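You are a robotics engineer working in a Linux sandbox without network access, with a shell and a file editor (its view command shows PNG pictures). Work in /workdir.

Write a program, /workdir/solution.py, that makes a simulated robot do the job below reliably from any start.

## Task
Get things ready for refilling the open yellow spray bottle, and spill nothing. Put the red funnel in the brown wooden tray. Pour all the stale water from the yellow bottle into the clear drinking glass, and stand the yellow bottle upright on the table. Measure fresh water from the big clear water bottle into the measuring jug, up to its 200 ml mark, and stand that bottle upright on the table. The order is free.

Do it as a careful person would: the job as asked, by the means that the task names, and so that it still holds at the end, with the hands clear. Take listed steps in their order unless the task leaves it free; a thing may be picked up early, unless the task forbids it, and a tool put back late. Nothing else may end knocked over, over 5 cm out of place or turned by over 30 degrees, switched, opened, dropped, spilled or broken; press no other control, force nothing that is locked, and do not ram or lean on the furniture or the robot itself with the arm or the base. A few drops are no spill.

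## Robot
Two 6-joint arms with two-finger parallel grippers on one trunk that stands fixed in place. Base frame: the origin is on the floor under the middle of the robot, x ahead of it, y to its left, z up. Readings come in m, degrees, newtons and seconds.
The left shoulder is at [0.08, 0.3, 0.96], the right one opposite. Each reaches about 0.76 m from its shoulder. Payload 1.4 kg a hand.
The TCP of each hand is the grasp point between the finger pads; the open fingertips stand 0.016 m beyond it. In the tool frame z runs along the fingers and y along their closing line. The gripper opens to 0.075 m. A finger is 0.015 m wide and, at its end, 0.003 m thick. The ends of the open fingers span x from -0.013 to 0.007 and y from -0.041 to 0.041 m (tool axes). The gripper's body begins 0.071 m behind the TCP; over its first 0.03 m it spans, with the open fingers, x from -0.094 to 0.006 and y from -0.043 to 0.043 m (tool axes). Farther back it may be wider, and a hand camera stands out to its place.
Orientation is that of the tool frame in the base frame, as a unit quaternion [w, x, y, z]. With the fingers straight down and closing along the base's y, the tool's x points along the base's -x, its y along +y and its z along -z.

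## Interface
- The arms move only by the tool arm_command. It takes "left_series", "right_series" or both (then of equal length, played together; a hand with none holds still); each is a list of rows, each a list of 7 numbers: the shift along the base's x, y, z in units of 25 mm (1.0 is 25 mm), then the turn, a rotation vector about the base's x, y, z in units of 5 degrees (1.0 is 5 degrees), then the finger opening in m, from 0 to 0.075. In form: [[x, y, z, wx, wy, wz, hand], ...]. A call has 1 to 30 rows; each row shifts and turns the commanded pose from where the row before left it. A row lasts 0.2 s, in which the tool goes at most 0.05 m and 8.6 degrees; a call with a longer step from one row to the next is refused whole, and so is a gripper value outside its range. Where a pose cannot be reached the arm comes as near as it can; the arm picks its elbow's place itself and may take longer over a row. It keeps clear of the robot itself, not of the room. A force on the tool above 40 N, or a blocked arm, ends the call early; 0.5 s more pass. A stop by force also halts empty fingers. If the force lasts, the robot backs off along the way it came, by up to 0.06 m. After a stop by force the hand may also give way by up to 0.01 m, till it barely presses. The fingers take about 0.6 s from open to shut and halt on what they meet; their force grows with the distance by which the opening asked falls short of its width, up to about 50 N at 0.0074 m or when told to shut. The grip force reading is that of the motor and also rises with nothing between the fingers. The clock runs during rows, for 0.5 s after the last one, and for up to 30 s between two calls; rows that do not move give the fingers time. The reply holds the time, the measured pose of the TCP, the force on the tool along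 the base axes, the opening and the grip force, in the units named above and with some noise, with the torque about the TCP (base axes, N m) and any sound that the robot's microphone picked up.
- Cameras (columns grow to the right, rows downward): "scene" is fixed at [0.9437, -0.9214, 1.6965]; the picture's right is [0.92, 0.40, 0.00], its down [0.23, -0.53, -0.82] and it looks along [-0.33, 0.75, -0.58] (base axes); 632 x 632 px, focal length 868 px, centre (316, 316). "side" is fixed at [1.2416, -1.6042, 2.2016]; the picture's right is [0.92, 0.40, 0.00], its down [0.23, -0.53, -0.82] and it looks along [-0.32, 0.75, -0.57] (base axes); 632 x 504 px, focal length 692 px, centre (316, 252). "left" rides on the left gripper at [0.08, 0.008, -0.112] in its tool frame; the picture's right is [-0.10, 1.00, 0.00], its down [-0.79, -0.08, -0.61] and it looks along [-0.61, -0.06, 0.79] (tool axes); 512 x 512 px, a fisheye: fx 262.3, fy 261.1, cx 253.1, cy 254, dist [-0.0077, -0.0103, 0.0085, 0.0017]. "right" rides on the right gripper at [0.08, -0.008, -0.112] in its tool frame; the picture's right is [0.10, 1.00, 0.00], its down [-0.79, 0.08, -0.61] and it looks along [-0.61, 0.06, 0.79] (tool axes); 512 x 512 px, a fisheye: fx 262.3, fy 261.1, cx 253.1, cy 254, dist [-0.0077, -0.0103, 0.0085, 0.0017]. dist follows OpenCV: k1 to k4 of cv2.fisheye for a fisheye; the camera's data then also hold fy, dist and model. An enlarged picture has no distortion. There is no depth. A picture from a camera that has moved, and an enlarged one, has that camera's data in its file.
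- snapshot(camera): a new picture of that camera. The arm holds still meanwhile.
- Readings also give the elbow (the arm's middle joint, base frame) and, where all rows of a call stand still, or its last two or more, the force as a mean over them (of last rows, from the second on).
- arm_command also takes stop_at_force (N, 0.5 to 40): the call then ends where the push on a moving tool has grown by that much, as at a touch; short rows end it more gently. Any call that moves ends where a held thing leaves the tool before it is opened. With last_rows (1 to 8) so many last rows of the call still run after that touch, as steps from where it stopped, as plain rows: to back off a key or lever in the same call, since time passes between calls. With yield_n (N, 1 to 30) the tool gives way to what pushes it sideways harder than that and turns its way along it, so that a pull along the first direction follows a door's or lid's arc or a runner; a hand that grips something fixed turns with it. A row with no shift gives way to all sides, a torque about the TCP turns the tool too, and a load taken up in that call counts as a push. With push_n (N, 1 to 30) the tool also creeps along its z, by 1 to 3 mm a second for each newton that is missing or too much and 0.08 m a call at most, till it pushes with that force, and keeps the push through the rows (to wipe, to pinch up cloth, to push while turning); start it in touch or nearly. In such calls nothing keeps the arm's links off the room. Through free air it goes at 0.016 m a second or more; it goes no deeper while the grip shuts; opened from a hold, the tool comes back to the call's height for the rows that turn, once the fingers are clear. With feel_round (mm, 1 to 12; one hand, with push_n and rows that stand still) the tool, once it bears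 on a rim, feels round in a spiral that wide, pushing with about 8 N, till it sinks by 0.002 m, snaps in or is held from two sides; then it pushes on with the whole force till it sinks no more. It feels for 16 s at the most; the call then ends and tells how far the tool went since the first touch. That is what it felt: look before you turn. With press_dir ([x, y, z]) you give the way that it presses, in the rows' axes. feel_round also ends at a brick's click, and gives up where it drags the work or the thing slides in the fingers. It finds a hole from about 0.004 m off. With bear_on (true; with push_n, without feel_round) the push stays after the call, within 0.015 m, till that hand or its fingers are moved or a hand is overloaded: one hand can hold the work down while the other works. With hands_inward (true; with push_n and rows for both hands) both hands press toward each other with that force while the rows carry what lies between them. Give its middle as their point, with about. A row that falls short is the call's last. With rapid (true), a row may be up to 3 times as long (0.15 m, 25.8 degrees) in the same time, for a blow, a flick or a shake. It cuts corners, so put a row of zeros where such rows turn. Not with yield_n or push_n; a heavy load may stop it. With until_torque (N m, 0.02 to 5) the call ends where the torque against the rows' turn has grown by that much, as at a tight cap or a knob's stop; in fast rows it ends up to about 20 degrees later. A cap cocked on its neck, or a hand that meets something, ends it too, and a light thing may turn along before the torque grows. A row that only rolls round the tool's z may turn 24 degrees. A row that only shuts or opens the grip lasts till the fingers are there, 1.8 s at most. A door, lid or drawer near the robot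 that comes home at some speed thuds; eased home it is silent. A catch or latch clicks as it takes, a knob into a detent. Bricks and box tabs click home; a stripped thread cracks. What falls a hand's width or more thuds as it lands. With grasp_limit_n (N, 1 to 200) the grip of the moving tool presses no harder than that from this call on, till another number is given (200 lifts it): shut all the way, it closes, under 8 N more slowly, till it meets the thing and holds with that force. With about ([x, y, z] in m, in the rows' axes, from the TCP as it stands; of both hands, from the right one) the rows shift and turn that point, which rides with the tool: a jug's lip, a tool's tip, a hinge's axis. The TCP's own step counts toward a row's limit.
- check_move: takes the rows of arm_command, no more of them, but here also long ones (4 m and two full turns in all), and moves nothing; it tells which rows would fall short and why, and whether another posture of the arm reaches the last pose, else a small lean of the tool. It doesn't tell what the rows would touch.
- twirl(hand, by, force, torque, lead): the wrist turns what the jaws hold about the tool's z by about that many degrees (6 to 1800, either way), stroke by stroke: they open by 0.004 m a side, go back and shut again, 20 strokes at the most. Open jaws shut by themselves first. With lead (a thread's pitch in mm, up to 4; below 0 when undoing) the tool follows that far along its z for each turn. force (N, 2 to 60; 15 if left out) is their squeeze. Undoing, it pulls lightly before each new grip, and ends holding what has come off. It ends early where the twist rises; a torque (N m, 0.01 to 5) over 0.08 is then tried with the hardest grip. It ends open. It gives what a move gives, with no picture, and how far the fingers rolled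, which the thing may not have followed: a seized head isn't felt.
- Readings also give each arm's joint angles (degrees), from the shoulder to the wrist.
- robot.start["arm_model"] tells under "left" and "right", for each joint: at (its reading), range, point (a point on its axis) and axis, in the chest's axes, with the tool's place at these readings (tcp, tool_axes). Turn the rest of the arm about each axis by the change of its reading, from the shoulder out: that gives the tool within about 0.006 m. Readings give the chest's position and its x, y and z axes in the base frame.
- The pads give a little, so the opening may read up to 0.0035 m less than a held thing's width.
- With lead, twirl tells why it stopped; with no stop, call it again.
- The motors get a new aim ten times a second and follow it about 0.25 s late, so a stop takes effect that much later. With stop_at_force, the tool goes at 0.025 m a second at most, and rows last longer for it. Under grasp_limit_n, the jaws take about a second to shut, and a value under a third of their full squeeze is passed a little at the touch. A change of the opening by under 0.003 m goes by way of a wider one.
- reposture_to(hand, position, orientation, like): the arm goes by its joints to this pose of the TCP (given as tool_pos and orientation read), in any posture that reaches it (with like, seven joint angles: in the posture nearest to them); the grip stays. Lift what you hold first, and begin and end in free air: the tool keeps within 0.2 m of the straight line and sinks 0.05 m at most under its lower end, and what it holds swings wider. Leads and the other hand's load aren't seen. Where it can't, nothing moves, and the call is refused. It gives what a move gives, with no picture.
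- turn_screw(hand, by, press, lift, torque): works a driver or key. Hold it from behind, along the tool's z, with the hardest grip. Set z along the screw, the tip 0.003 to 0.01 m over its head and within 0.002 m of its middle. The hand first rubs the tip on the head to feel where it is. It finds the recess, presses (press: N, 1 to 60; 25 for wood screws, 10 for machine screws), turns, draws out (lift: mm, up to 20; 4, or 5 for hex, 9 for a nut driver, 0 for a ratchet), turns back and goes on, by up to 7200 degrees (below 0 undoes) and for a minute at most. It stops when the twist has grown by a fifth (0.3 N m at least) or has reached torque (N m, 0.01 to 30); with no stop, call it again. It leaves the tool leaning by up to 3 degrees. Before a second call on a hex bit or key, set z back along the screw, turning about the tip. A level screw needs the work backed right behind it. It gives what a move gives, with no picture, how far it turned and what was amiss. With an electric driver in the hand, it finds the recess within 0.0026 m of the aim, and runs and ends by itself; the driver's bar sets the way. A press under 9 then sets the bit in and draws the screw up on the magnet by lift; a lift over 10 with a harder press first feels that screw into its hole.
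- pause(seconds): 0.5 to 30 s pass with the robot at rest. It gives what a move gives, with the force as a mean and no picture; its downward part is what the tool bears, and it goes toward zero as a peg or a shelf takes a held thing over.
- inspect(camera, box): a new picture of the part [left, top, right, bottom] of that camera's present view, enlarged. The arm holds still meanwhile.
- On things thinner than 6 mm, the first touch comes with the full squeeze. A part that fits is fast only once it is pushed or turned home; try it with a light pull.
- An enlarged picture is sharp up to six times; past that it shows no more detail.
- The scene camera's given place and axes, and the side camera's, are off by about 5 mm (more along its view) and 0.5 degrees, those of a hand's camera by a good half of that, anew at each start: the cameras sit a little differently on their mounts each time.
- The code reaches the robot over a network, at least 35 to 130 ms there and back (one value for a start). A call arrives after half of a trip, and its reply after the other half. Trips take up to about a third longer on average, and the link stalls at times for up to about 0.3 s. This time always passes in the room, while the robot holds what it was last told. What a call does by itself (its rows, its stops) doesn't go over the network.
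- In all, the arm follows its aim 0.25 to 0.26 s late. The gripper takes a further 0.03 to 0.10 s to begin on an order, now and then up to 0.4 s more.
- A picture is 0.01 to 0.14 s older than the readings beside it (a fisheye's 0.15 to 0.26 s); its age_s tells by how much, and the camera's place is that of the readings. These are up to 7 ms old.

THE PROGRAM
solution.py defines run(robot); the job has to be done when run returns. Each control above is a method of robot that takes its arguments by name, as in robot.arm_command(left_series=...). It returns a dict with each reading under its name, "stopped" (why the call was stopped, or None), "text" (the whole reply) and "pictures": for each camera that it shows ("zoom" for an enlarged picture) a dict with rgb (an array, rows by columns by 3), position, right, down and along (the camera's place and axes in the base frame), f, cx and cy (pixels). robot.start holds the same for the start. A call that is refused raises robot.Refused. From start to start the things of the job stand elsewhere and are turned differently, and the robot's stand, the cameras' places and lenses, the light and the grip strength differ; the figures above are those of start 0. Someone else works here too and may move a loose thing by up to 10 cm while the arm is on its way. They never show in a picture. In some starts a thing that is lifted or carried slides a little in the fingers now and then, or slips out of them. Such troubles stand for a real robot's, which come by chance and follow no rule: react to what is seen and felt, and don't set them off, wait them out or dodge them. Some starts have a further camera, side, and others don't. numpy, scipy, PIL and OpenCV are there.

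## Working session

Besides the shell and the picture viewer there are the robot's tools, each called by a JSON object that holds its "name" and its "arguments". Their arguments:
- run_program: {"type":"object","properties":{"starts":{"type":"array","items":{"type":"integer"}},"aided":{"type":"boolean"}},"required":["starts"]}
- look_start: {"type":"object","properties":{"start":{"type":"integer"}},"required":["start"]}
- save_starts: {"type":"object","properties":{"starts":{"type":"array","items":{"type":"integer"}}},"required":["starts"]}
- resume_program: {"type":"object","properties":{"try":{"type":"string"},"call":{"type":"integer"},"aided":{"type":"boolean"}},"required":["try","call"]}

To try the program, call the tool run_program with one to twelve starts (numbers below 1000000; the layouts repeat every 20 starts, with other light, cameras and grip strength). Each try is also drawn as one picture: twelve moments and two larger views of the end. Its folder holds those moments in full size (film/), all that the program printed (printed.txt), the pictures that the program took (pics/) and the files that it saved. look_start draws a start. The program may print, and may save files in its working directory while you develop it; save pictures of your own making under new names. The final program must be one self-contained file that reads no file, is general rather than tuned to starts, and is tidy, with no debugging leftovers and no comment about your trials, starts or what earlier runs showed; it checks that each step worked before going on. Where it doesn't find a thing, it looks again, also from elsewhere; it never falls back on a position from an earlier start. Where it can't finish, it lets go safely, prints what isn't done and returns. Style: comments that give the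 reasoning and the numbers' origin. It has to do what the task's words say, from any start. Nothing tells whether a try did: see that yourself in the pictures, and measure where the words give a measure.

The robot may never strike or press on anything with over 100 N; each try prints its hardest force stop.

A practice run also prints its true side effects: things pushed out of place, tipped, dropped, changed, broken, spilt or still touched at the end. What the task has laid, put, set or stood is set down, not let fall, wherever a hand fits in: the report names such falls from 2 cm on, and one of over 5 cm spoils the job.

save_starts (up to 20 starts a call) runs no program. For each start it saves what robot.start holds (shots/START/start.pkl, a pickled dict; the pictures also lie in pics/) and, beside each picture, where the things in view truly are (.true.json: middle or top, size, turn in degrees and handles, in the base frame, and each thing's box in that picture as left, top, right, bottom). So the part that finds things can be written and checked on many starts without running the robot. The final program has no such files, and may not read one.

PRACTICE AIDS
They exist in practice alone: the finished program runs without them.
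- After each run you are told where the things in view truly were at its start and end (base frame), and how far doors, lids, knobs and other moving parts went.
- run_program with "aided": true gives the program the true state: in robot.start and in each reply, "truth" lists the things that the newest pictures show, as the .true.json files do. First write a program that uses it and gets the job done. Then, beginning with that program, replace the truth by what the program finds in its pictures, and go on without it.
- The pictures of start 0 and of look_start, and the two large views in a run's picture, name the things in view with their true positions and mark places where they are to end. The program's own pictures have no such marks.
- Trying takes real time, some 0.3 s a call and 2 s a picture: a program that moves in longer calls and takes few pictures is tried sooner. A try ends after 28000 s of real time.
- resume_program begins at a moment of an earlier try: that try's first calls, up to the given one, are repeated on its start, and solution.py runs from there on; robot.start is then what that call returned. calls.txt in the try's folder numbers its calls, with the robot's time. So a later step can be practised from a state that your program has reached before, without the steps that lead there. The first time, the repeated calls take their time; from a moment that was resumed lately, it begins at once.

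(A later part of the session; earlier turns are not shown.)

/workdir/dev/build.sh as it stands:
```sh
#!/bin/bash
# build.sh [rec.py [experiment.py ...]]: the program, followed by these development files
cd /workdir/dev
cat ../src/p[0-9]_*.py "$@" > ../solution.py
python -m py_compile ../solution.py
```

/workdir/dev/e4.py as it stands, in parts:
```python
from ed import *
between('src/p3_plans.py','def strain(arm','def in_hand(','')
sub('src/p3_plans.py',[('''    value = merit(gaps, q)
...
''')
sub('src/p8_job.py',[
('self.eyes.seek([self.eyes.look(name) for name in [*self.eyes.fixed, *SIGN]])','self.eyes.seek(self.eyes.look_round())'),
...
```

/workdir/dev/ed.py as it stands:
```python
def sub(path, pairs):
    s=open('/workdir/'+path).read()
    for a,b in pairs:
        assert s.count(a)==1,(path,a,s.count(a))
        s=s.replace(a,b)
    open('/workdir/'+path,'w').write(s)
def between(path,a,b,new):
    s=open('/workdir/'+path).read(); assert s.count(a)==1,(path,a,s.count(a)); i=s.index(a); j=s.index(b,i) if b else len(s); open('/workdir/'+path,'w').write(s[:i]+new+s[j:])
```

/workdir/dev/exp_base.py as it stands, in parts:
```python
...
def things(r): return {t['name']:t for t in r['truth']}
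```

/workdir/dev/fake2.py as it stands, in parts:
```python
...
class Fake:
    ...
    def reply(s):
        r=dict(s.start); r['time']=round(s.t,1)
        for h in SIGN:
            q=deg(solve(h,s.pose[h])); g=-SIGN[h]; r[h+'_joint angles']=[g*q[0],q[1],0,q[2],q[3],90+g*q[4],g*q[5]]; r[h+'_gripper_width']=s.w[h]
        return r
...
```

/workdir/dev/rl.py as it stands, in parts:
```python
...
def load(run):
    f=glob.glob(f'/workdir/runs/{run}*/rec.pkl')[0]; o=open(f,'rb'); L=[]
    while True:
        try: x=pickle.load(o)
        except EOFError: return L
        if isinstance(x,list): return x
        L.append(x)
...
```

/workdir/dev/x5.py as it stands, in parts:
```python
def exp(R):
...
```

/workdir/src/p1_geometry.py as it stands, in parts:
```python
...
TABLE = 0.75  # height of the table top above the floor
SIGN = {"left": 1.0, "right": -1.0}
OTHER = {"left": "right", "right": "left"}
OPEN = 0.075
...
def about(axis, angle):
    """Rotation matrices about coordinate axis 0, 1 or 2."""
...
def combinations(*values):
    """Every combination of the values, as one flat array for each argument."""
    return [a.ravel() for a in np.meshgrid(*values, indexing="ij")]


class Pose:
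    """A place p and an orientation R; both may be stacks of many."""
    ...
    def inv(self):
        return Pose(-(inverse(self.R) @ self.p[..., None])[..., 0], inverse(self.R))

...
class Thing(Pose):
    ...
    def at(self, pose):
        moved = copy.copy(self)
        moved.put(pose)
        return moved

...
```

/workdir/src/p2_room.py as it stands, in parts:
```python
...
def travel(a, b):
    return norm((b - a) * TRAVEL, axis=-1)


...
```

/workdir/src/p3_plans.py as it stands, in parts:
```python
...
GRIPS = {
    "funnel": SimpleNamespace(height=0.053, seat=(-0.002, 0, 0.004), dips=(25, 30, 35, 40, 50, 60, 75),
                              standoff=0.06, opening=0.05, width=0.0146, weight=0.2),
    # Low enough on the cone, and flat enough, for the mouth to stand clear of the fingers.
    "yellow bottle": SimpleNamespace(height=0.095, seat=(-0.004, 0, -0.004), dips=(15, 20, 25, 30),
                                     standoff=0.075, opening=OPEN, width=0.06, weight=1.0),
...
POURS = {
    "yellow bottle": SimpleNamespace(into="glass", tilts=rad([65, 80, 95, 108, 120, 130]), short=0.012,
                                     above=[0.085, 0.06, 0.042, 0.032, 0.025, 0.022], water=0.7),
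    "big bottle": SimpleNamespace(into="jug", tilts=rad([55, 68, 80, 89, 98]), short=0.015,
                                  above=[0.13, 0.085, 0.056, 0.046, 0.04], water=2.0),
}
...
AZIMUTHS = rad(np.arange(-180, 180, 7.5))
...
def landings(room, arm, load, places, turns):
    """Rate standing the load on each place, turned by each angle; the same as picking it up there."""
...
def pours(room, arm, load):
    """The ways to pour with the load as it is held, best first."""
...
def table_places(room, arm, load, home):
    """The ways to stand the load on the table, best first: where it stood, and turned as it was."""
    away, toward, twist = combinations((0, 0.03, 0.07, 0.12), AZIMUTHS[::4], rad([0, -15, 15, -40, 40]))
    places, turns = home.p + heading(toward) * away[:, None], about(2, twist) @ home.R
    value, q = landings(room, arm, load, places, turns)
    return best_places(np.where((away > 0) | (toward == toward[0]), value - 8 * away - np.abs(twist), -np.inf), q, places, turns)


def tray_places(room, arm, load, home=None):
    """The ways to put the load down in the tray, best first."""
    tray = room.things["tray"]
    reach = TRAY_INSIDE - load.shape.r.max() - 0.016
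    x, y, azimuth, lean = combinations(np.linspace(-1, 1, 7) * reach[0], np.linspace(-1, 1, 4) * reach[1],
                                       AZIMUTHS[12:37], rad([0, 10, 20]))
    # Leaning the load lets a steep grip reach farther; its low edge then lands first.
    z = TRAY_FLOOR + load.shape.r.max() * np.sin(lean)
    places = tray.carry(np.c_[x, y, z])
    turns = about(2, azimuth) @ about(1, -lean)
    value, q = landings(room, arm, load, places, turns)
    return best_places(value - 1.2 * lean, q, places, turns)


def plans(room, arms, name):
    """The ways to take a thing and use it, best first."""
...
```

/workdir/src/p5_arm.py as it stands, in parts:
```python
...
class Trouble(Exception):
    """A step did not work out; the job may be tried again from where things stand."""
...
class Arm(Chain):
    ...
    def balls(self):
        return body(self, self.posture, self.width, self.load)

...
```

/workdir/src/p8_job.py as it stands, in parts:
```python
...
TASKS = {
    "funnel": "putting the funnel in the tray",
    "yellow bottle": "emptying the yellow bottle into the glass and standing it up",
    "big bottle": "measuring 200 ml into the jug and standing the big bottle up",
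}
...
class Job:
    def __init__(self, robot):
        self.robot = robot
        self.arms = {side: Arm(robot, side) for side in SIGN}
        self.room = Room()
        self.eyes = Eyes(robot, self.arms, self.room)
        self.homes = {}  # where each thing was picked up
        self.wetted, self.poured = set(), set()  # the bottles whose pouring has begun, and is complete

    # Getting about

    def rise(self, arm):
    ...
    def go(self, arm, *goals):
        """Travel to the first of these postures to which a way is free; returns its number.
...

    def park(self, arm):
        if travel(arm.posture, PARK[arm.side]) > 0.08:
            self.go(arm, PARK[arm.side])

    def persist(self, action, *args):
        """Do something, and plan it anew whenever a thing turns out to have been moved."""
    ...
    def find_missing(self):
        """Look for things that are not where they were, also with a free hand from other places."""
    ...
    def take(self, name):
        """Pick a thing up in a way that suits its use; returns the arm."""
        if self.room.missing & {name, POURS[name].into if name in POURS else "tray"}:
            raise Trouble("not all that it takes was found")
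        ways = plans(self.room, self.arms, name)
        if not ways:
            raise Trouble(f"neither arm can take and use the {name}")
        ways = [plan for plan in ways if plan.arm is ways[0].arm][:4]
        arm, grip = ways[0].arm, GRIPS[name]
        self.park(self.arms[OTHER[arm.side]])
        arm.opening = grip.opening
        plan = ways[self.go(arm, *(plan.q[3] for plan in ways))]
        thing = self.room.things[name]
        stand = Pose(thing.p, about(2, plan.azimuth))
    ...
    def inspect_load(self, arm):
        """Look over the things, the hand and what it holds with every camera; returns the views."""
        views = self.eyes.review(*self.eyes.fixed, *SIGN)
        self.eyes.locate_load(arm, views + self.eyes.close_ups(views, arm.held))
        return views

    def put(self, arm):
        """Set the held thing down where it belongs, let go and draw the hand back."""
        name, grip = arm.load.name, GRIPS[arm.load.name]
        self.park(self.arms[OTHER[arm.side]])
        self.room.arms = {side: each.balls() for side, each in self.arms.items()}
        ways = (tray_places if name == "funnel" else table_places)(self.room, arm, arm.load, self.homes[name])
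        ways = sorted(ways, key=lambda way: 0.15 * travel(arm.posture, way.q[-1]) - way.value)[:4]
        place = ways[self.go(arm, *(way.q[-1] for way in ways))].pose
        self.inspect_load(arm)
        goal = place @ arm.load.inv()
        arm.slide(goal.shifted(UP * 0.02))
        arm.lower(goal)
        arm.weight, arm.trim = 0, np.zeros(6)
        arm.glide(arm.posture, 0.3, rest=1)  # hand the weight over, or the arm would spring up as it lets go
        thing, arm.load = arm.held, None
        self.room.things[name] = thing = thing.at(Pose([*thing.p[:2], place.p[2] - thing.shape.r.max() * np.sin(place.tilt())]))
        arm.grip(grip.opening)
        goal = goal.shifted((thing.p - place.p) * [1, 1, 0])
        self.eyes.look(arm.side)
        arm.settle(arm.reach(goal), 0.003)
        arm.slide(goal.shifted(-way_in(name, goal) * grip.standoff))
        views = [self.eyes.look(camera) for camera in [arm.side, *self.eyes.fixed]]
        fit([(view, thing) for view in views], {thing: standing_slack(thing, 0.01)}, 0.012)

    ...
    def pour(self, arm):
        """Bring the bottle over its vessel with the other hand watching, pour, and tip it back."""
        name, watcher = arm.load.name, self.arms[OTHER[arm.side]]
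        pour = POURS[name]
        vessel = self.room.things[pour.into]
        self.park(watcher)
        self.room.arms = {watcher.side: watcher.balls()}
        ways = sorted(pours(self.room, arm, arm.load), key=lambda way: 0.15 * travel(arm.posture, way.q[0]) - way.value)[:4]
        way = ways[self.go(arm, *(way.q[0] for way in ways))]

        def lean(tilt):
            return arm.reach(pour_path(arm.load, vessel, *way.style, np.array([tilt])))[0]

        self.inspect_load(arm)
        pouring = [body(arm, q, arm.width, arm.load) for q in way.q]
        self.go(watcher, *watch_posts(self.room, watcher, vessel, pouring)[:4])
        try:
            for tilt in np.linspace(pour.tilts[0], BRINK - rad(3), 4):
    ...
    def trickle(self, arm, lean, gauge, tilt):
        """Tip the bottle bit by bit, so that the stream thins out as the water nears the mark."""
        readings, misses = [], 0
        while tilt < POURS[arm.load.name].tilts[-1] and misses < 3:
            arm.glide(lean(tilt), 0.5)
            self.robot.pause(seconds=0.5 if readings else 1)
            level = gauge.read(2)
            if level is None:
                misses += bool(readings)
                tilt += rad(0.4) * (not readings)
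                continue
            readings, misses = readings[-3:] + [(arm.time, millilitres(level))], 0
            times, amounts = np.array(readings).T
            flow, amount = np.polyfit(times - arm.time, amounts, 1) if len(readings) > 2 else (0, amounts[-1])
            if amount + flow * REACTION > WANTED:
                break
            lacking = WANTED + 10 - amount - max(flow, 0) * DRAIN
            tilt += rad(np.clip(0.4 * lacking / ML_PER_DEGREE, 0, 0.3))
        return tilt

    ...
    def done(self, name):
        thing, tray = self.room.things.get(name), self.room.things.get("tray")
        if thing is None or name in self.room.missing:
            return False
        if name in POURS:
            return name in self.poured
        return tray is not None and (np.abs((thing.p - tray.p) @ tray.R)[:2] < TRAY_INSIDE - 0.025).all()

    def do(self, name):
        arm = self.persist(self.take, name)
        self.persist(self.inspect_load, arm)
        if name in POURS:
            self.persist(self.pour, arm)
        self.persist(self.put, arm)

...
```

```bash
cd /workdir; cat src/p4_vision.py; cat dev/rec.py dev/fake2.py dev/ed.py
```

```text
# ---------------------------------------------------------------------------
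# Seeing: the known outlines are laid over the pictures and drawn onto their edges.
# ---------------------------------------------------------------------------

# Pictures are used as log brightness, yellowness and redness. The last two ignore shadows,
# and on the pine table a clear thing shows as a patch of little yellowness.
CHANNEL_WEIGHT = np.float32([1, 2, 1.5])
TINTS = {"funnel": (0, 0, 2.5), "yellow bottle": (0, 2.5, -2.5), "glass": (0, -5, 0), "jug": (0, -5, 0),
         "big bottle": (0, -5, 0), "tray": (0, 0, 5), "beam": (-2, 0, 0), "fingers": (-2, 0, 0)}


def camera_pose(picture):
    u, _, vt = np.linalg.svd(np.array([picture["right"], picture["down"], picture["along"]]).T)
    return Pose(picture["position"], u @ vt)


class View:
    """A picture, the pose of its camera, and by name the spheres of what may hide things in it."""

    def __init__(self, name, picture, camera, screens):
        self.name, self.lens, self.camera, self.screens = name, picture, camera, screens
        self.fisheye = picture.get("model") == "fisheye"
        log = np.log(cv2.GaussianBlur(picture["rgb"].astype(np.float32), (0, 0), 0.8) + 12)
        red, green, blue = log[..., 0], log[..., 1], log[..., 2]
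        self.channels = np.dstack([log.mean(2), (red + green) / 2 - blue, red - green])
        self.maps = {}

    def project(self, points):
        d, lens = (points - self.camera.p) @ self.camera.R, self.lens
        if self.fisheye:
            r = np.hypot(d[..., :1], d[..., 1:2]) + 1e-12
            angle = np.arctan2(r, d[..., 2:])
            scale = angle * np.polyval([*lens["dist"][::-1], 1], angle**2) / r
        else:
            scale = 1 / np.maximum(d[..., 2:], 1e-3)
        return d[..., :2] * scale * (lens["f"], lens.get("fy", lens["f"])) + (lens["cx"], lens["cy"])

    def sample(self, points):
        u = self.project(points).astype(np.float32)
        return cv2.remap(self.channels, u[..., 0], u[..., 1], cv2.INTER_LINEAR, borderMode=cv2.BORDER_REPLICATE)

    def frames(self, points):
        """Which points lie in the picture (a fisheye's round picture ends 62 degrees off its axis)."""
        u, size = self.project(points), self.channels.shape[1::-1]
        return ((u > 3) & (u < np.subtract(size, 4))).all(-1) & (unit(points - self.camera.p) @ self.camera.R[:, 2] > 0.47)

    def sees(self, points, thing=None):
        """Which points, of this thing if any, are in the picture and not hidden."""
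        screens = [spheres for name, spheres in self.screens.items() if thing is None or name != thing.name]
        return self.frames(points) & in_sight(self.camera.p, points, *joined(screens))

    def pixel(self, points):
        """The size of a pixel at these points."""
        sight = points - self.camera.p
        slant = 1 if self.fisheye else np.abs(unit(sight) @ self.camera.R[:, 2]) ** 1.5
        return norm(sight, axis=-1) / self.lens["f"] * slant

    def edges(self, thing, reach):
        """For each visible point of the outline, the offsets and strengths of the edges near it."""
        points, normals, kinds = thing.contour(self.camera.p)
        seen = self.sees(points, thing)
        if seen.sum() < 6:
            return None
        points, normals, kinds = points[seen], normals[seen], kinds[seen]
        pixel = np.maximum(self.pixel(points), 0.0004)
        n = int(min(reach / np.median(pixel), 40)) + 4
        offsets = np.arange(-n, n + 1) * pixel[:, None]
        strip = self.sample(points[:, None] + offsets[..., None] * normals[:, None])
        step, ridge = np.zeros_like(strip), np.zeros(strip.shape[:2])
        step[:, 1:-1] = strip[:, :-2] - strip[:, 2:]
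        edge = norm(step * CHANNEL_WEIGHT, axis=-1) + 0.4 * np.clip(step @ TINTS[thing.name], -0.3, 0.6)
        w, white = int(np.clip(round(0.002 / np.median(pixel)), 2, 4)), strip @ (1, -0.7, 0)
        before, after = white[:, :-2 * w], white[:, 2 * w:]
        ridge[:, w:-w] = 2 * white[:, w:-w] - np.maximum(before, after) - (before + after) / 2
        answer = np.maximum(np.where(kinds[:, None] == RIDGE, ridge, edge), 0)
        peak = np.zeros(answer.shape, bool)
        peak[:, 1:-1] = (answer[:, 1:-1] > answer[:, :-2]) & (answer[:, 1:-1] >= answer[:, 2:])
        rows, best = np.arange(len(points))[:, None], np.clip(np.argsort(-answer * peak, 1)[:, :6], 1, 2 * n - 1)
        a, b, c = (answer[rows, best + k] for k in (-1, 0, 1))
        offset = (best - n + np.clip((a - c) / (2 * (a - 2 * b + c) - 1e-9), -0.5, 0.5)) * pixel[:, None]
        strength = peak[rows, best] * b**2 / (b**2 + 0.12**2)
        return SimpleNamespace(points=points, normals=normals, pixel=pixel, offset=offset, strength=strength,
                               share=seen.mean())

    def agreement(self, thing, tolerance=0.001):
        """The share of the visible outline that lies on edges, and the share that is visible."""
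        e = self.edges(thing, 3 * tolerance)
        if e is None:
            return 0.0, 0.0
        near = np.exp(-0.5 * (e.offset / np.hypot(e.pixel, tolerance)[:, None]) ** 2)
        return (e.strength * near).max(1).mean(), e.share

    def blurred(self, blur):
        """Maps of the edges in eight directions, and the channels, spread by so many pixels."""
        if blur not in self.maps:
            smooth = cv2.GaussianBlur(self.channels, (0, 0), blur * 0.3) * CHANNEL_WEIGHT * max(1, blur / 2) / 4
            gx, gy = cv2.Sobel(smooth, -1, 1, 0), cv2.Sobel(smooth, -1, 0, 1)
            xx, yy, xy = (gx * gx).sum(2), (gy * gy).sum(2), (gx * gy).sum(2)
            disc = cv2.getStructuringElement(cv2.MORPH_ELLIPSE, (2 * round(blur * 0.7) + 1,) * 2)
            maps = []
            for a in np.arange(8) * np.pi / 4:
                e = np.maximum((xx - yy) * float(np.cos(a)) + 2 * xy * float(np.sin(a)) - 0.3 * (xx + yy), 0)
                maps.append(cv2.GaussianBlur(cv2.dilate(e / (e + 0.1**2), disc), (0, 0), blur / 2))
            self.maps[blur] = np.array(maps), cv2.GaussianBlur(self.channels, (0, 0), blur / 2)
        return self.maps[blur]

    def evidence(self, name, points, normals, kinds, tolerance):
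        """A coarse rating of many outlines at once (first axis), point by point."""
        pixel = np.median(self.pixel(points[len(points) // 2]))
        edges, channels = self.blurred(int(np.clip(round(tolerance / pixel), 1, 12)))
        u = self.project(points)
        out = self.project(points + normals * (0.003 + tolerance)) - u
        along = self.project(points + np.cross(normals, points - self.camera.p) * 0.001) - u
        direction = np.round(np.arctan2(along[..., 1], along[..., 0]) * 8 / np.pi + 4).astype(int) % 8

        def cell(v):
            v = np.clip(v + 0.5, 0, np.subtract(channels.shape[1::-1], 1)).astype(int)
            return v[..., 1], v[..., 0]

        tint, edge = channels @ np.float32(TINTS[name]), edges[(direction, *cell(u))]
        contrast = np.clip(tint[cell(u - out)] - tint[cell(u + out)], -0.5, 1)
        return np.where(kinds == RIDGE, edge, (edge + contrast) / 2)


def fit(pairs, slack, reach, guess=0.0):
    """Move the poses in slack so that the outlines of (view, thing) pairs come onto edges.

    slack gives each pose's six uncertainties (0 holds it fast), or their covariance; guess is a first step,
    and reach how far off the outlines may be after it. Every point is drawn to all edges near it,
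    ever more choosily. Returns the information matrix: how firmly the edges hold the poses.
    """
    poses = list(slack)
    prior = block_diag(*(np.diag(np.square(s)) if np.ndim(s) == 1 else s for s in slack.values()))
    moved, firmness = np.zeros(len(prior)), np.zeros_like(prior)

    def move(step):
        moved[:] += step
        for pose, part in zip(poses, step.reshape(-1, 6)):
            pose.nudge(part)

    move(moved + guess)
    for reach in np.maximum(reach / np.array([1, 2, 4]), 0.002):
        rows, found = [], []
        for view, thing in pairs:
            e = view.edges(thing, 1.5 * reach)
            if e is not None:
                signs = [(pose is thing) - (pose is view.camera) for pose in poses]
                rows.append(np.hstack([sign * np.c_[e.normals, np.cross(e.points - pose.p, e.normals)]
                                       for sign, pose in zip(signs, poses)]))
                found.append(e)
        if not rows:
            break
        J, step = np.vstack(rows), np.zeros(len(prior))
        pixel, offset, strength = (np.concatenate([getattr(e, k) for e in found]) for k in ("pixel", "offset", "strength"))
        for spread in np.geomspace(0.6 * reach, max(0.12 * reach, 0.0004), 7):
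            tolerance = np.hypot(spread, 0.8 * pixel)
            pull = strength * np.exp(-0.5 * ((offset - (J @ step)[:, None]) / tolerance[:, None]) ** 2)
            total = pull.sum(1) + 1e-9
            weight = total / (total + 0.2) / (2 * tolerance) ** 2
            firmness = J.T @ (J * weight[:, None])
            step = np.linalg.solve(prior @ firmness + np.eye(len(prior)),
                                   prior @ J.T @ (weight * (pull * offset).sum(1) / total) - moved)
        move(step)
    return firmness


def aims(view, things, slack):
    """The likeliest errors of the camera's pose, out of many that are drawn from the covariance slack."""
    eye, spread = view.camera.p, np.sqrt(np.trace(slack[3:, 3:]) / 3)
    draws = np.random.default_rng(0).normal(size=(int(np.clip(80000 * spread, 300, 4000)), 6)) * 1.4
    errors = draws @ np.linalg.cholesky(slack + 1e-12 * np.eye(6)).T
    turns, score, weight = turn(errors[:, 3:]), np.zeros(len(errors)), 1e-9
    for thing in things:
        points, normals, kinds = thing.contour(eye, 0.012)
        k = view.sees(points, thing)
        if k.sum() > 5:
            shifted = eye + (points[k] - eye - errors[:, None, :3]) @ turns
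            tolerance = 0.25 * spread * norm(points[k].mean(0) - eye)
            evidence = view.evidence(thing.name, shifted, normals[k] @ turns, kinds[k], tolerance)
            score += np.where(view.frames(shifted), evidence, 0.15).sum(1) / k.sum() ** 0.5
            weight += k.sum() ** 0.5
    score, found = score / weight - 0.001 * (draws**2).sum(1), []
    for _ in range(3):
        found.append(errors[score.argmax()])
        score[norm(errors[:, 3:] - found[-1][3:], axis=1) < 0.7 * spread] = -1
    return found


def agreement(views, thing, tolerance=0.001):
    """The views' agreement with a pose, weighed by how much each sees; and the most that one sees."""
    rating, share = np.array([view.agreement(thing, tolerance) for view in views]).T
    return (rating @ share + 0.03) / (share.sum() + 0.1), share.max()


def candidates(views, name, centre, half, count):
    """The likeliest poses of a thing that stands within a level rectangle."""
    step, yaws = (0.016, rad(np.arange(0, 180, 7.5))) if name == "tray" else (0.008, [0.0])
    axes = [np.arange(c - h, c + h, step) for c, h in zip(centre, half)]
    places = np.dstack([*np.meshgrid(*axes, indexing="ij"), np.full([len(a) for a in axes], centre[2])])
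    score = np.zeros((len(yaws),) + places.shape[:2], np.float32)
    tiles = itertools.product(*(np.array_split(np.arange(len(a)), int(len(a) / 16) + 1) for a in axes))
    for (i, j), view in itertools.product(list(tiles), views):  # within a tile the outline hardly changes
        tile = places[np.ix_(i, j)].reshape(-1, 1, 3)
        for k, yaw in enumerate(yaws):
            thing = Thing(name, tile.mean((0, 1)), about(2, yaw))
            points, normals, kinds = thing.contour(view.camera.p, 0.016 if name == "tray" else 0.01)
            points = points + tile - thing.p
            seen = view.frames(points)
            if seen.any():
                e = view.evidence(name, points, normals, kinds, 0.6 * step)
                score[k][np.ix_(i, j)] += np.where(seen, e, 0.12).mean(1).reshape(len(i), len(j))
    best, found = score.max(0), []
    for _ in range(count):
        i, j = np.unravel_index(best.argmax(), best.shape)
        found.append(Thing(name, places[i, j], about(2, yaws[score[:, i, j].argmax()])))
        found[-1].score = best[i, j] / len(views)
        best[norm(places - places[i, j], axis=-1) < 3 * step] = -1
    return found


# ---- development harness: records every call ----
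import pickle, time as _time, traceback as _tb
np.set_printoptions(precision=1, suppress=True, linewidth=250)
class Rec:
    def __init__(s, robot):
        s.robot, s.start, s.Refused, s.n, s.tag, s.t, s.job = robot, robot.start, robot.Refused, -1, '', 0, None
        if 'exp' not in globals() and int(robot.start['pictures']['scene']['rgb'].sum()) % 2: s.start = dict(s.start, pictures={k: p for k, p in s.start['pictures'].items() if k != 'side'})
        s.truth, s.f, s.logf = {}, open('rec.pkl', 'wb'), open('log.txt', 'w')
        s.keep('start', {}, robot.start)
    def log(s, *a): print(s.n, '%.0fs' % s.t, *a, file=s.logf, flush=True)
    def keep(s, name, kw, r):
        r2 = dict(r); r2['pictures'] = {k: dict(p, rgb=cv2.imencode('.png', p['rgb'], [cv2.IMWRITE_PNG_COMPRESSION, 1])[1]) for k, p in r.get('pictures', {}).items()}
        s.n += 1; s.t = r.get('time', s.t); s.last = r
        pickle.dump(dict(name=name, kw=kw, reply=r2, tag=s.tag, state=s.job and s.state()), s.f); s.f.flush()
        s.truth.update({t['name']: t for t in r.get('truth', [])})
        if r.get('stopped'): s.log('STOPPED', r['stopped'])
        for k in r:
            if 'sound' in k or 'heard' in k: s.log('SOUND', k, r[k])
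    def state(s):
        j = s.job
        return dict(arms={h: dict(read=a.posture, errors=a.errors, doubt=a.doubt, trim=a.trim, weight=a.weight, told=a.told, width=a.width, opening=a.opening, mount=(a.mount.p, a.mount.R), load=a.load and (a.load.name, a.load.p, a.load.R)) for h, a in j.arms.items()},
                    things={n: (t.p, t.R) for n, t in j.room.things.items() if t is not None}, fixed={n: (c.p, c.R) for n, c in j.eyes.fixed.items()},
                    homes={n: (t.p, t.R) for n, t in j.homes.items()}, wetted=sorted(j.wetted), poured=sorted(j.poured), missing=sorted(j.room.missing))
    def __getattr__(s, name):
        def call(**kw):
            r = getattr(s.robot, name)(**kw); s.keep(name, kw, r); return r
        return call
TRUE = {'funnel': 'funnel', 'yellow bottle': 'yellow spray bottle', 'glass': 'tumbler', 'jug': 'measuring jug', 'big bottle': 'big water bottle', 'tray': 'tray'}
def true_pose(R, name):
    t = R.truth.get(TRUE[name])
    if t is None: return None
    c = np.array(t.get('centre', t.get('top'))); M = about(2, rad(t['yaw']))
    return Pose(np.array([c[0], c[1], t.get('foot_top_z', [.75])[0]]) - M[:, 0] * {'jug': .0135, 'funnel': .0055}.get(name, 0), M)
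def instrument(R):
    def wrap(cls, name, before=None, after=None):
        f = getattr(cls, name)
        def g(self, *a, **k):
            b = before(self, *a) if before else None
            try: r = f(self, *a, **k)
            except Exception as e:
                if not hasattr(e, 'seen'): e.seen = 1; R.log('!!', name, e, '' if isinstance(e, Trouble) else _tb.format_exc())
                raise
            if after: after(self, r, b, *a)
            return r
        setattr(cls, name, g)
    def stage(name):
        def b(self, *a):
            x = a[0] if a else ''; R.tag = name + ' ' + (x if isinstance(x, str) else (x.side[0] + ' ' + (x.load.name[:3] if x.load else ''))); R.log('==', R.tag, 'wall %.0f' % (_time.time() - T0))
        return b
    def errs(self, *a): R.log('   err', {n[:3]: ((t.p - true_pose(R, n).p) * 1000).round(0).astype(int).tolist() for n, t in self.room.things.items() if true_pose(R, n)}, self.room.missing or '')
    init = Job.__init__
    def init2(self, robot): init(self, robot); R.job = self
    Job.__init__ = init2
    wrap(Job, 'prepare', stage('prepare'), errs); wrap(Job, 'put', stage('put'), errs)
    wrap(Job, 'take', stage('take'), lambda s, arm, b, n: R.log('   taken', arm.side, arm.width, R.last[arm.side + '_gripper_force'], 'tilt %.1f' % deg(arm.held.tilt())))
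    for n in ('pour', 'clear_hands', 'empty', 'trickle'): wrap(Job, n, stage(n))
    wrap(Job, 'measure', None, lambda s, *a: R.log('   amount %.0f' % s.amount))
    wrap(Job, 'way', None, lambda s, p, b, arm, goal: R.log('   way', arm.side[0], p and len(p), 'goal', deg(goal).round().astype(int), 'gap %.0f' % (1000 * s.room.gap(arm, goal, arm.width, arm.load))))
    def hand(s, r, b, arm, view):
        d = b[0].inv() @ arm.tool
        if True:
            R.log('     hand', arm.side[0], 'ok' if arm.errors is not b[1] else 'NO', 'blur %.0f>%.0f' % (b[2] * 1000, arm.blur(arm.posture) * 1000), deg(arm.errors[3:6]), 'd %.1f %.1f' % (norm(d.p) * 1000, deg(norm(rotvec(d.R)))), ' '.join('%s%.2f/%.1f' % (t.name[:1], *view.agreement(t)) for t in s.room.things.values() if view.agreement(t)[1] > .2))
    wrap(Eyes, 'locate_hand', lambda s, arm, v: (arm.tool, arm.errors, arm.blur(arm.posture)), hand)
    wrap(Eyes, 'locate_load', lambda s, arm, v: arm.held, lambda s, r, b, arm, v: R.log('     load %.2f' % r, 'd', (arm.held.p + arm.held.R[:, 2] * GRIPS[b.name].height - b.p - b.R[:, 2] * GRIPS[b.name].height) * 1000, 'tilt %.1f > %.1f' % (deg(b.tilt()), deg(arm.held.tilt())), 'w', arm.width))
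    wrap(Eyes, 'search', None, lambda s, r, b, views, name, c, h: R.log('     search', name[:3], len(views), 'old %.2f/%.1f' % belief(views, s.room.things[name]) if name in s.room.things else '', 'new %.2f' % r[1], r[0] and ((r[0].p - c) * 1000).round()))
    def lag(s, r, b, *a):
        d = deg(norm(Chain(s.side).forward(s.posture).step_to(Chain(s.side).forward(s.told))[3:]))
        if s.load is not None and abs(s.width - b) > .001: R.log('     WIDTH', b, s.width)
    wrap(Arm, 'by_joints', None, lambda s, r, b, *a: r or R.log('   REFUSED')); wrap(Arm, 'arrive', lambda s, *a: s.width, lag); wrap(Arm, 'regain', lambda s, *a: R.log('   regain')); wrap(Job, 'do'); wrap(Job, 'clear_hands')
    wrap(Eyes, 'review'); wrap(Arm, 'reach')
    wrap(Arm, 'lower', None, lambda s, r, b, goal: R.log('     lowered: foot %.1f' % ((s.held.p[2] - TABLE) * 1000), 'tilt %.1f' % deg(s.held.tilt())))
    wrap(Gauge, '__init__', None, lambda s, *a: R.log('   gauge', [v.name for v in s.views]))
    def rd(s, r, b, *a):
        arm = next((x for x in R.job.arms.values() if x.load), None)
        R.log('     level', r and '%.1f mm %.0f ml' % (r * 1000, millilitres(r)), 'tilt %.1f' % deg(arm.held.tilt()) if arm else '')
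    wrap(Gauge, 'read', None, rd)
_run, T0 = run, _time.time()
def run(robot):
    R = Rec(robot); instrument(R)
    try: (exp if 'exp' in globals() else _run)(R)
    except Exception: _tb.print_exc()
    R.log('end', 'wall %.0f' % (_time.time() - T0), 'cpu %.0f' % _time.process_time())
# dry run on a kinematic stand-in with start pictures only
import sys,importlib.util,os; from lib import *
class Fake:
    class Refused(Exception): pass
    def __init__(s,n):
        s.start=start(n); s.start['truth']=list(truth(n).values()); s.pose={h:forward(h,read_joints(s.start,h)) for h in SIGN}; s.t=0; s.calls=0; s.w={h:.075 for h in SIGN}
    def reply(s):
        r=dict(s.start); r['time']=round(s.t,1)
        for h in SIGN:
            q=deg(solve(h,s.pose[h])); g=-SIGN[h]; r[h+'_joint angles']=[g*q[0],q[1],0,q[2],q[3],90+g*q[4],g*q[5]]; r[h+'_gripper_width']=s.w[h]
        return r
    def arm_command(s,**k):
        s.calls+=1; s.t+=.5
        for h in SIGN:
            assert len(k.get(h+'_series',[]))<=30
            for row in k.get(h+'_series',[]):
                assert norm(row[:3])<=2 and norm(row[3:6])*5<=8.6,row
                s.pose[h].nudge(np.r_[np.array(row[:3])*.025,rad(row[3:6])*5]); s.t+=.2
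                if row[6]>0: s.w[h]=row[6]
                elif s.w[h] in (.075,.05): z=s.pose[h].p[2]; s.w[h]=.012 if z<.82 else .057 if z<.9 else .068
        r=s.reply(); r['pictures']={}; return r
    def snapshot(s,camera): r=s.reply(); r['pictures']={camera:s.start['pictures'][camera]}; return r
    def inspect(s,camera,box): return {'pictures':{'zoom':s.start['pictures'][camera]}}
if __name__=='__main__':
    os.chdir('/tmp'); sp=importlib.util.spec_from_file_location('sol','/workdir/solution.py'); m=importlib.util.module_from_spec(sp); sp.loader.exec_module(m)
    m.Eyes.locate_hand=lambda *a:None; m.Arm.blur=lambda *a:.001; m.Eyes.locate_load=lambda *a:1.; m.confirmed=lambda *a:True
    f=Fake(int(sys.argv[1])); f.v=0
    def read(s,n=4): f.v+=.002; return min(.012+f.v,.0295)
    m.Gauge.read=read; m.Gauge.evidence=lambda s,v:0*s.levels
    def survey(s):
        s.room.things={n:m.Thing(n,t.p,t.R) for n,t in true_things(truth(int(sys.argv[1]))).items()}; return [s.look(c) for c in s.fixed]
    m.Eyes.survey=survey; m.fit=lambda *a:None
    m.Arm.lower=lambda s,goal:s.glide(s.reach(goal))
    Fake.pause=lambda s,seconds:dict(s.reply(),pictures={})
    m.run(f); print(f.t,f.calls)
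def sub(path, pairs):
    s=open('/workdir/'+path).read()
    for a,b in pairs:
        assert s.count(a)==1,(path,a,s.count(a))
        s=s.replace(a,b)
    open('/workdir/'+path,'w').write(s)
def between(path,a,b,new):
    s=open('/workdir/'+path).read(); assert s.count(a)==1,(path,a,s.count(a)); i=s.index(a); j=s.index(b,i) if b else len(s); open('/workdir/'+path,'w').write(s[:i]+new+s[j:])
```

```bash
cd /workdir/dev; cp -r ../src ../bak_src_1020; cat > e5.py <<'EOF'
from ed import *
sub('src/p8_job.py',[
('''            self.robot.pause(seconds=0.5 if readings else 1)
''','''            if not readings:
                self.robot.pause(seconds=1)  # the first 70 ml don't show, so they get time to run
'''),
('''        self.wetted, self.poured = set(), set()  # the bottles whose pouring has begun, and is complete
''','''        self.wetted, self.poured = set(), set()  # the bottles whose pouring has begun, and is complete
        self.amount = 0  # ml in the jug
        self.mishaps = {side: [] for side in SIGN}  # the postures in which something went wrong
'''),
('''    def park(self, arm):
''','''    def dread(self, arm, path):
        """What speaks against a path: that it comes near postures in which something went wrong before."""
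        return sum(0.3 * np.exp(-travel(path, q).min() / 0.05) for q in self.mishaps[arm.side])

    def choose(self, arm, ways, begin):
        """Go to the best of these ways that can be reached, at its posture number begin; returns it."""
        ways = sorted(ways, key=lambda way: self.dread(arm, way.q) + 0.15 * travel(arm.posture, way.q[begin]) - way.value)
        return ways[self.go(arm, *(way.q[begin] for way in ways[:4]))]

    def park(self, arm):
'''),
('''        ways = plans(self.room, self.arms, name)
''','''        ways = sorted(plans(self.room, self.arms, name), key=lambda plan: self.dread(plan.arm, plan.q) - plan.value)
'''),
('''        name, grip = arm.load.name, GRIPS[arm.load.name]
        self.park(self.arms[OTHER[arm.side]])
        self.room.arms = {side: each.balls() for side, each in self.arms.items()}
        ways = (tray_places if name == "funnel" else table_places)(self.room, arm, arm.load, self.homes[name])
        ways = sorted(ways, key=lambda way: 0.15 * travel(arm.posture, way.q[-1]) - way.value)[:4]
        place = ways[self.go(arm, *(way.q[-1] for way in ways))].pose
        self.inspect_load(arm)
        goal = place @ arm.load.inv()
''','''        name, room = arm.load.name, self.room
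        self.park(self.arms[OTHER[arm.side]])
        room.arms = {side: each.balls() for side, each in self.arms.items()}
        ways = tray_places(room, arm, arm.load) if name == "funnel" and "tray" not in room.missing else []
        place = self.choose(arm, ways or table_places(room, arm, arm.load, self.homes[name]), -1).pose
        self.inspect_load(arm)
        self.release(arm, place)

    def release(self, arm, place):
        """Lower the load onto a place under it, open the fingers and draw them back the way they came."""
        name, grip = arm.load.name, GRIPS[arm.load.name]
        goal = place @ arm.load.inv()
'''),
('''"""Set the held thing down where it belongs, let go and draw the hand back."""''','''"""Set the held thing down where it belongs, or else on the table."""'''),
('''        ways = sorted(pours(self.room, arm, arm.load), key=lambda way: 0.15 * travel(arm.posture, way.q[0]) - way.value)[:4]
        way = ways[self.go(arm, *(way.q[0] for way in ways))]
''','''        way = self.choose(arm, pours(self.room, arm, arm.load), 0)
'''),
])
between('src/p8_job.py','    def do(self, name):',None,'''    def holding(self):
        return [arm for arm in self.arms.values() if arm.load is not None]

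    def do(self, name):
        for arm in self.holding():
            self.persist(self.put, arm)
        arm = self.persist(self.take, name)
        self.persist(self.inspect_load, arm)
        if name in POURS:
            self.persist(self.pour, arm)
        self.persist(self.put, arm)

    def clear_hands(self):
        """Set down whatever is held, park both arms, and look how things stand."""
        for arm in self.holding():
            self.persist(self.put, arm)
        for arm in self.arms.values():
            self.persist(self.park, arm)
        self.find_missing()
        self.persist(self.eyes.review)

    def give_up(self, arm):
        """The last resort: stand the load right where it hangs, if the table is free there."""
        held = arm.held
        place = Pose([*held.p[:2], TABLE], about(2, np.arctan2(held.R[1, 0], held.R[0, 0])))
        if not np.isfinite(landings(self.room, arm, arm.load, place.p[None], place.R[None])[0]).any():
            raise Trouble(f"there is no place for the {held.name}, so it is safest in the hand")
        self.release(arm, place)

    def attempt(self, action, *args):
        """Do something, and tell whether it worked."""
        try:
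            action(*args)
            return True
        except Dropped as trouble:
            print(f"Trouble: {trouble}.")
            thing = trouble.thing
            self.room.things[thing.name] = thing.at(Pose([*thing.p[:2], TABLE]))
            self.room.missing.add(thing.name)
            self.attempt(trouble.arm.grip, OPEN)
        except Exception as trouble:  # whatever it was, the hands still have to be cleared
            print(f"Trouble: {trouble}.")
            for side, arm in self.arms.items():
                self.mishaps[side].append(arm.posture)
        return False


def run(robot):
    job = Job(robot)
    job.attempt(job.prepare)
    for _ in range(3):
        for name in TASKS:
            if not job.done(name) and not job.attempt(job.do, name):
                job.attempt(job.clear_hands)
        job.attempt(job.clear_hands)
        if all(map(job.done, TASKS)):
            break
    for arm in job.holding():
        job.attempt(job.give_up, arm)
    for name, task in TASKS.items():
        print(f"{'Done' if job.done(name) else 'Not done'}: {task}.")
    print(f"The jug holds about {job.amount:.0f} ml.")
''')
sub('src/p3_plans.py',[('def tray_places(room, arm, load, home=None):','def tray_places(room, arm, load):'),
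('combinations((0, 0.03, 0.07, 0.12), AZIMUTHS[::4]','combinations((0, 0.03, 0.07, 0.12, 0.2), AZIMUTHS[::4]')])
sub('dev/fake2.py',[('''    def snapshot(''','''    def reposture_to(s,hand,position,orientation,like):
        s.calls+=1; s.t+=.8; s.pose[hand]=Pose(position,Rotation.from_quat(np.roll(orientation,-1)).as_matrix()); r=s.reply(); r['pictures']={}; return r
    def snapshot(''')])
EOF
python e5.py && ./build.sh && export OMP_NUM_THREADS=1 && time python fake2.py 7 2>&1 | tail -20
```

```text
Trouble: the water was not seen to come to rest in the glass.
Done: putting the funnel in the tray.
Done: emptying the yellow bottle into the glass and standing it up.
Done: measuring 200 ml into the jug and standing the big bottle up.
The jug holds about 200 ml.
372.99999999999426 275
real	0m11.524s
user	0m11.129s
sys	0m0.345s
```

```bash
cd /workdir/dev; ./build.sh rec.py
```

```text
(no output)
```

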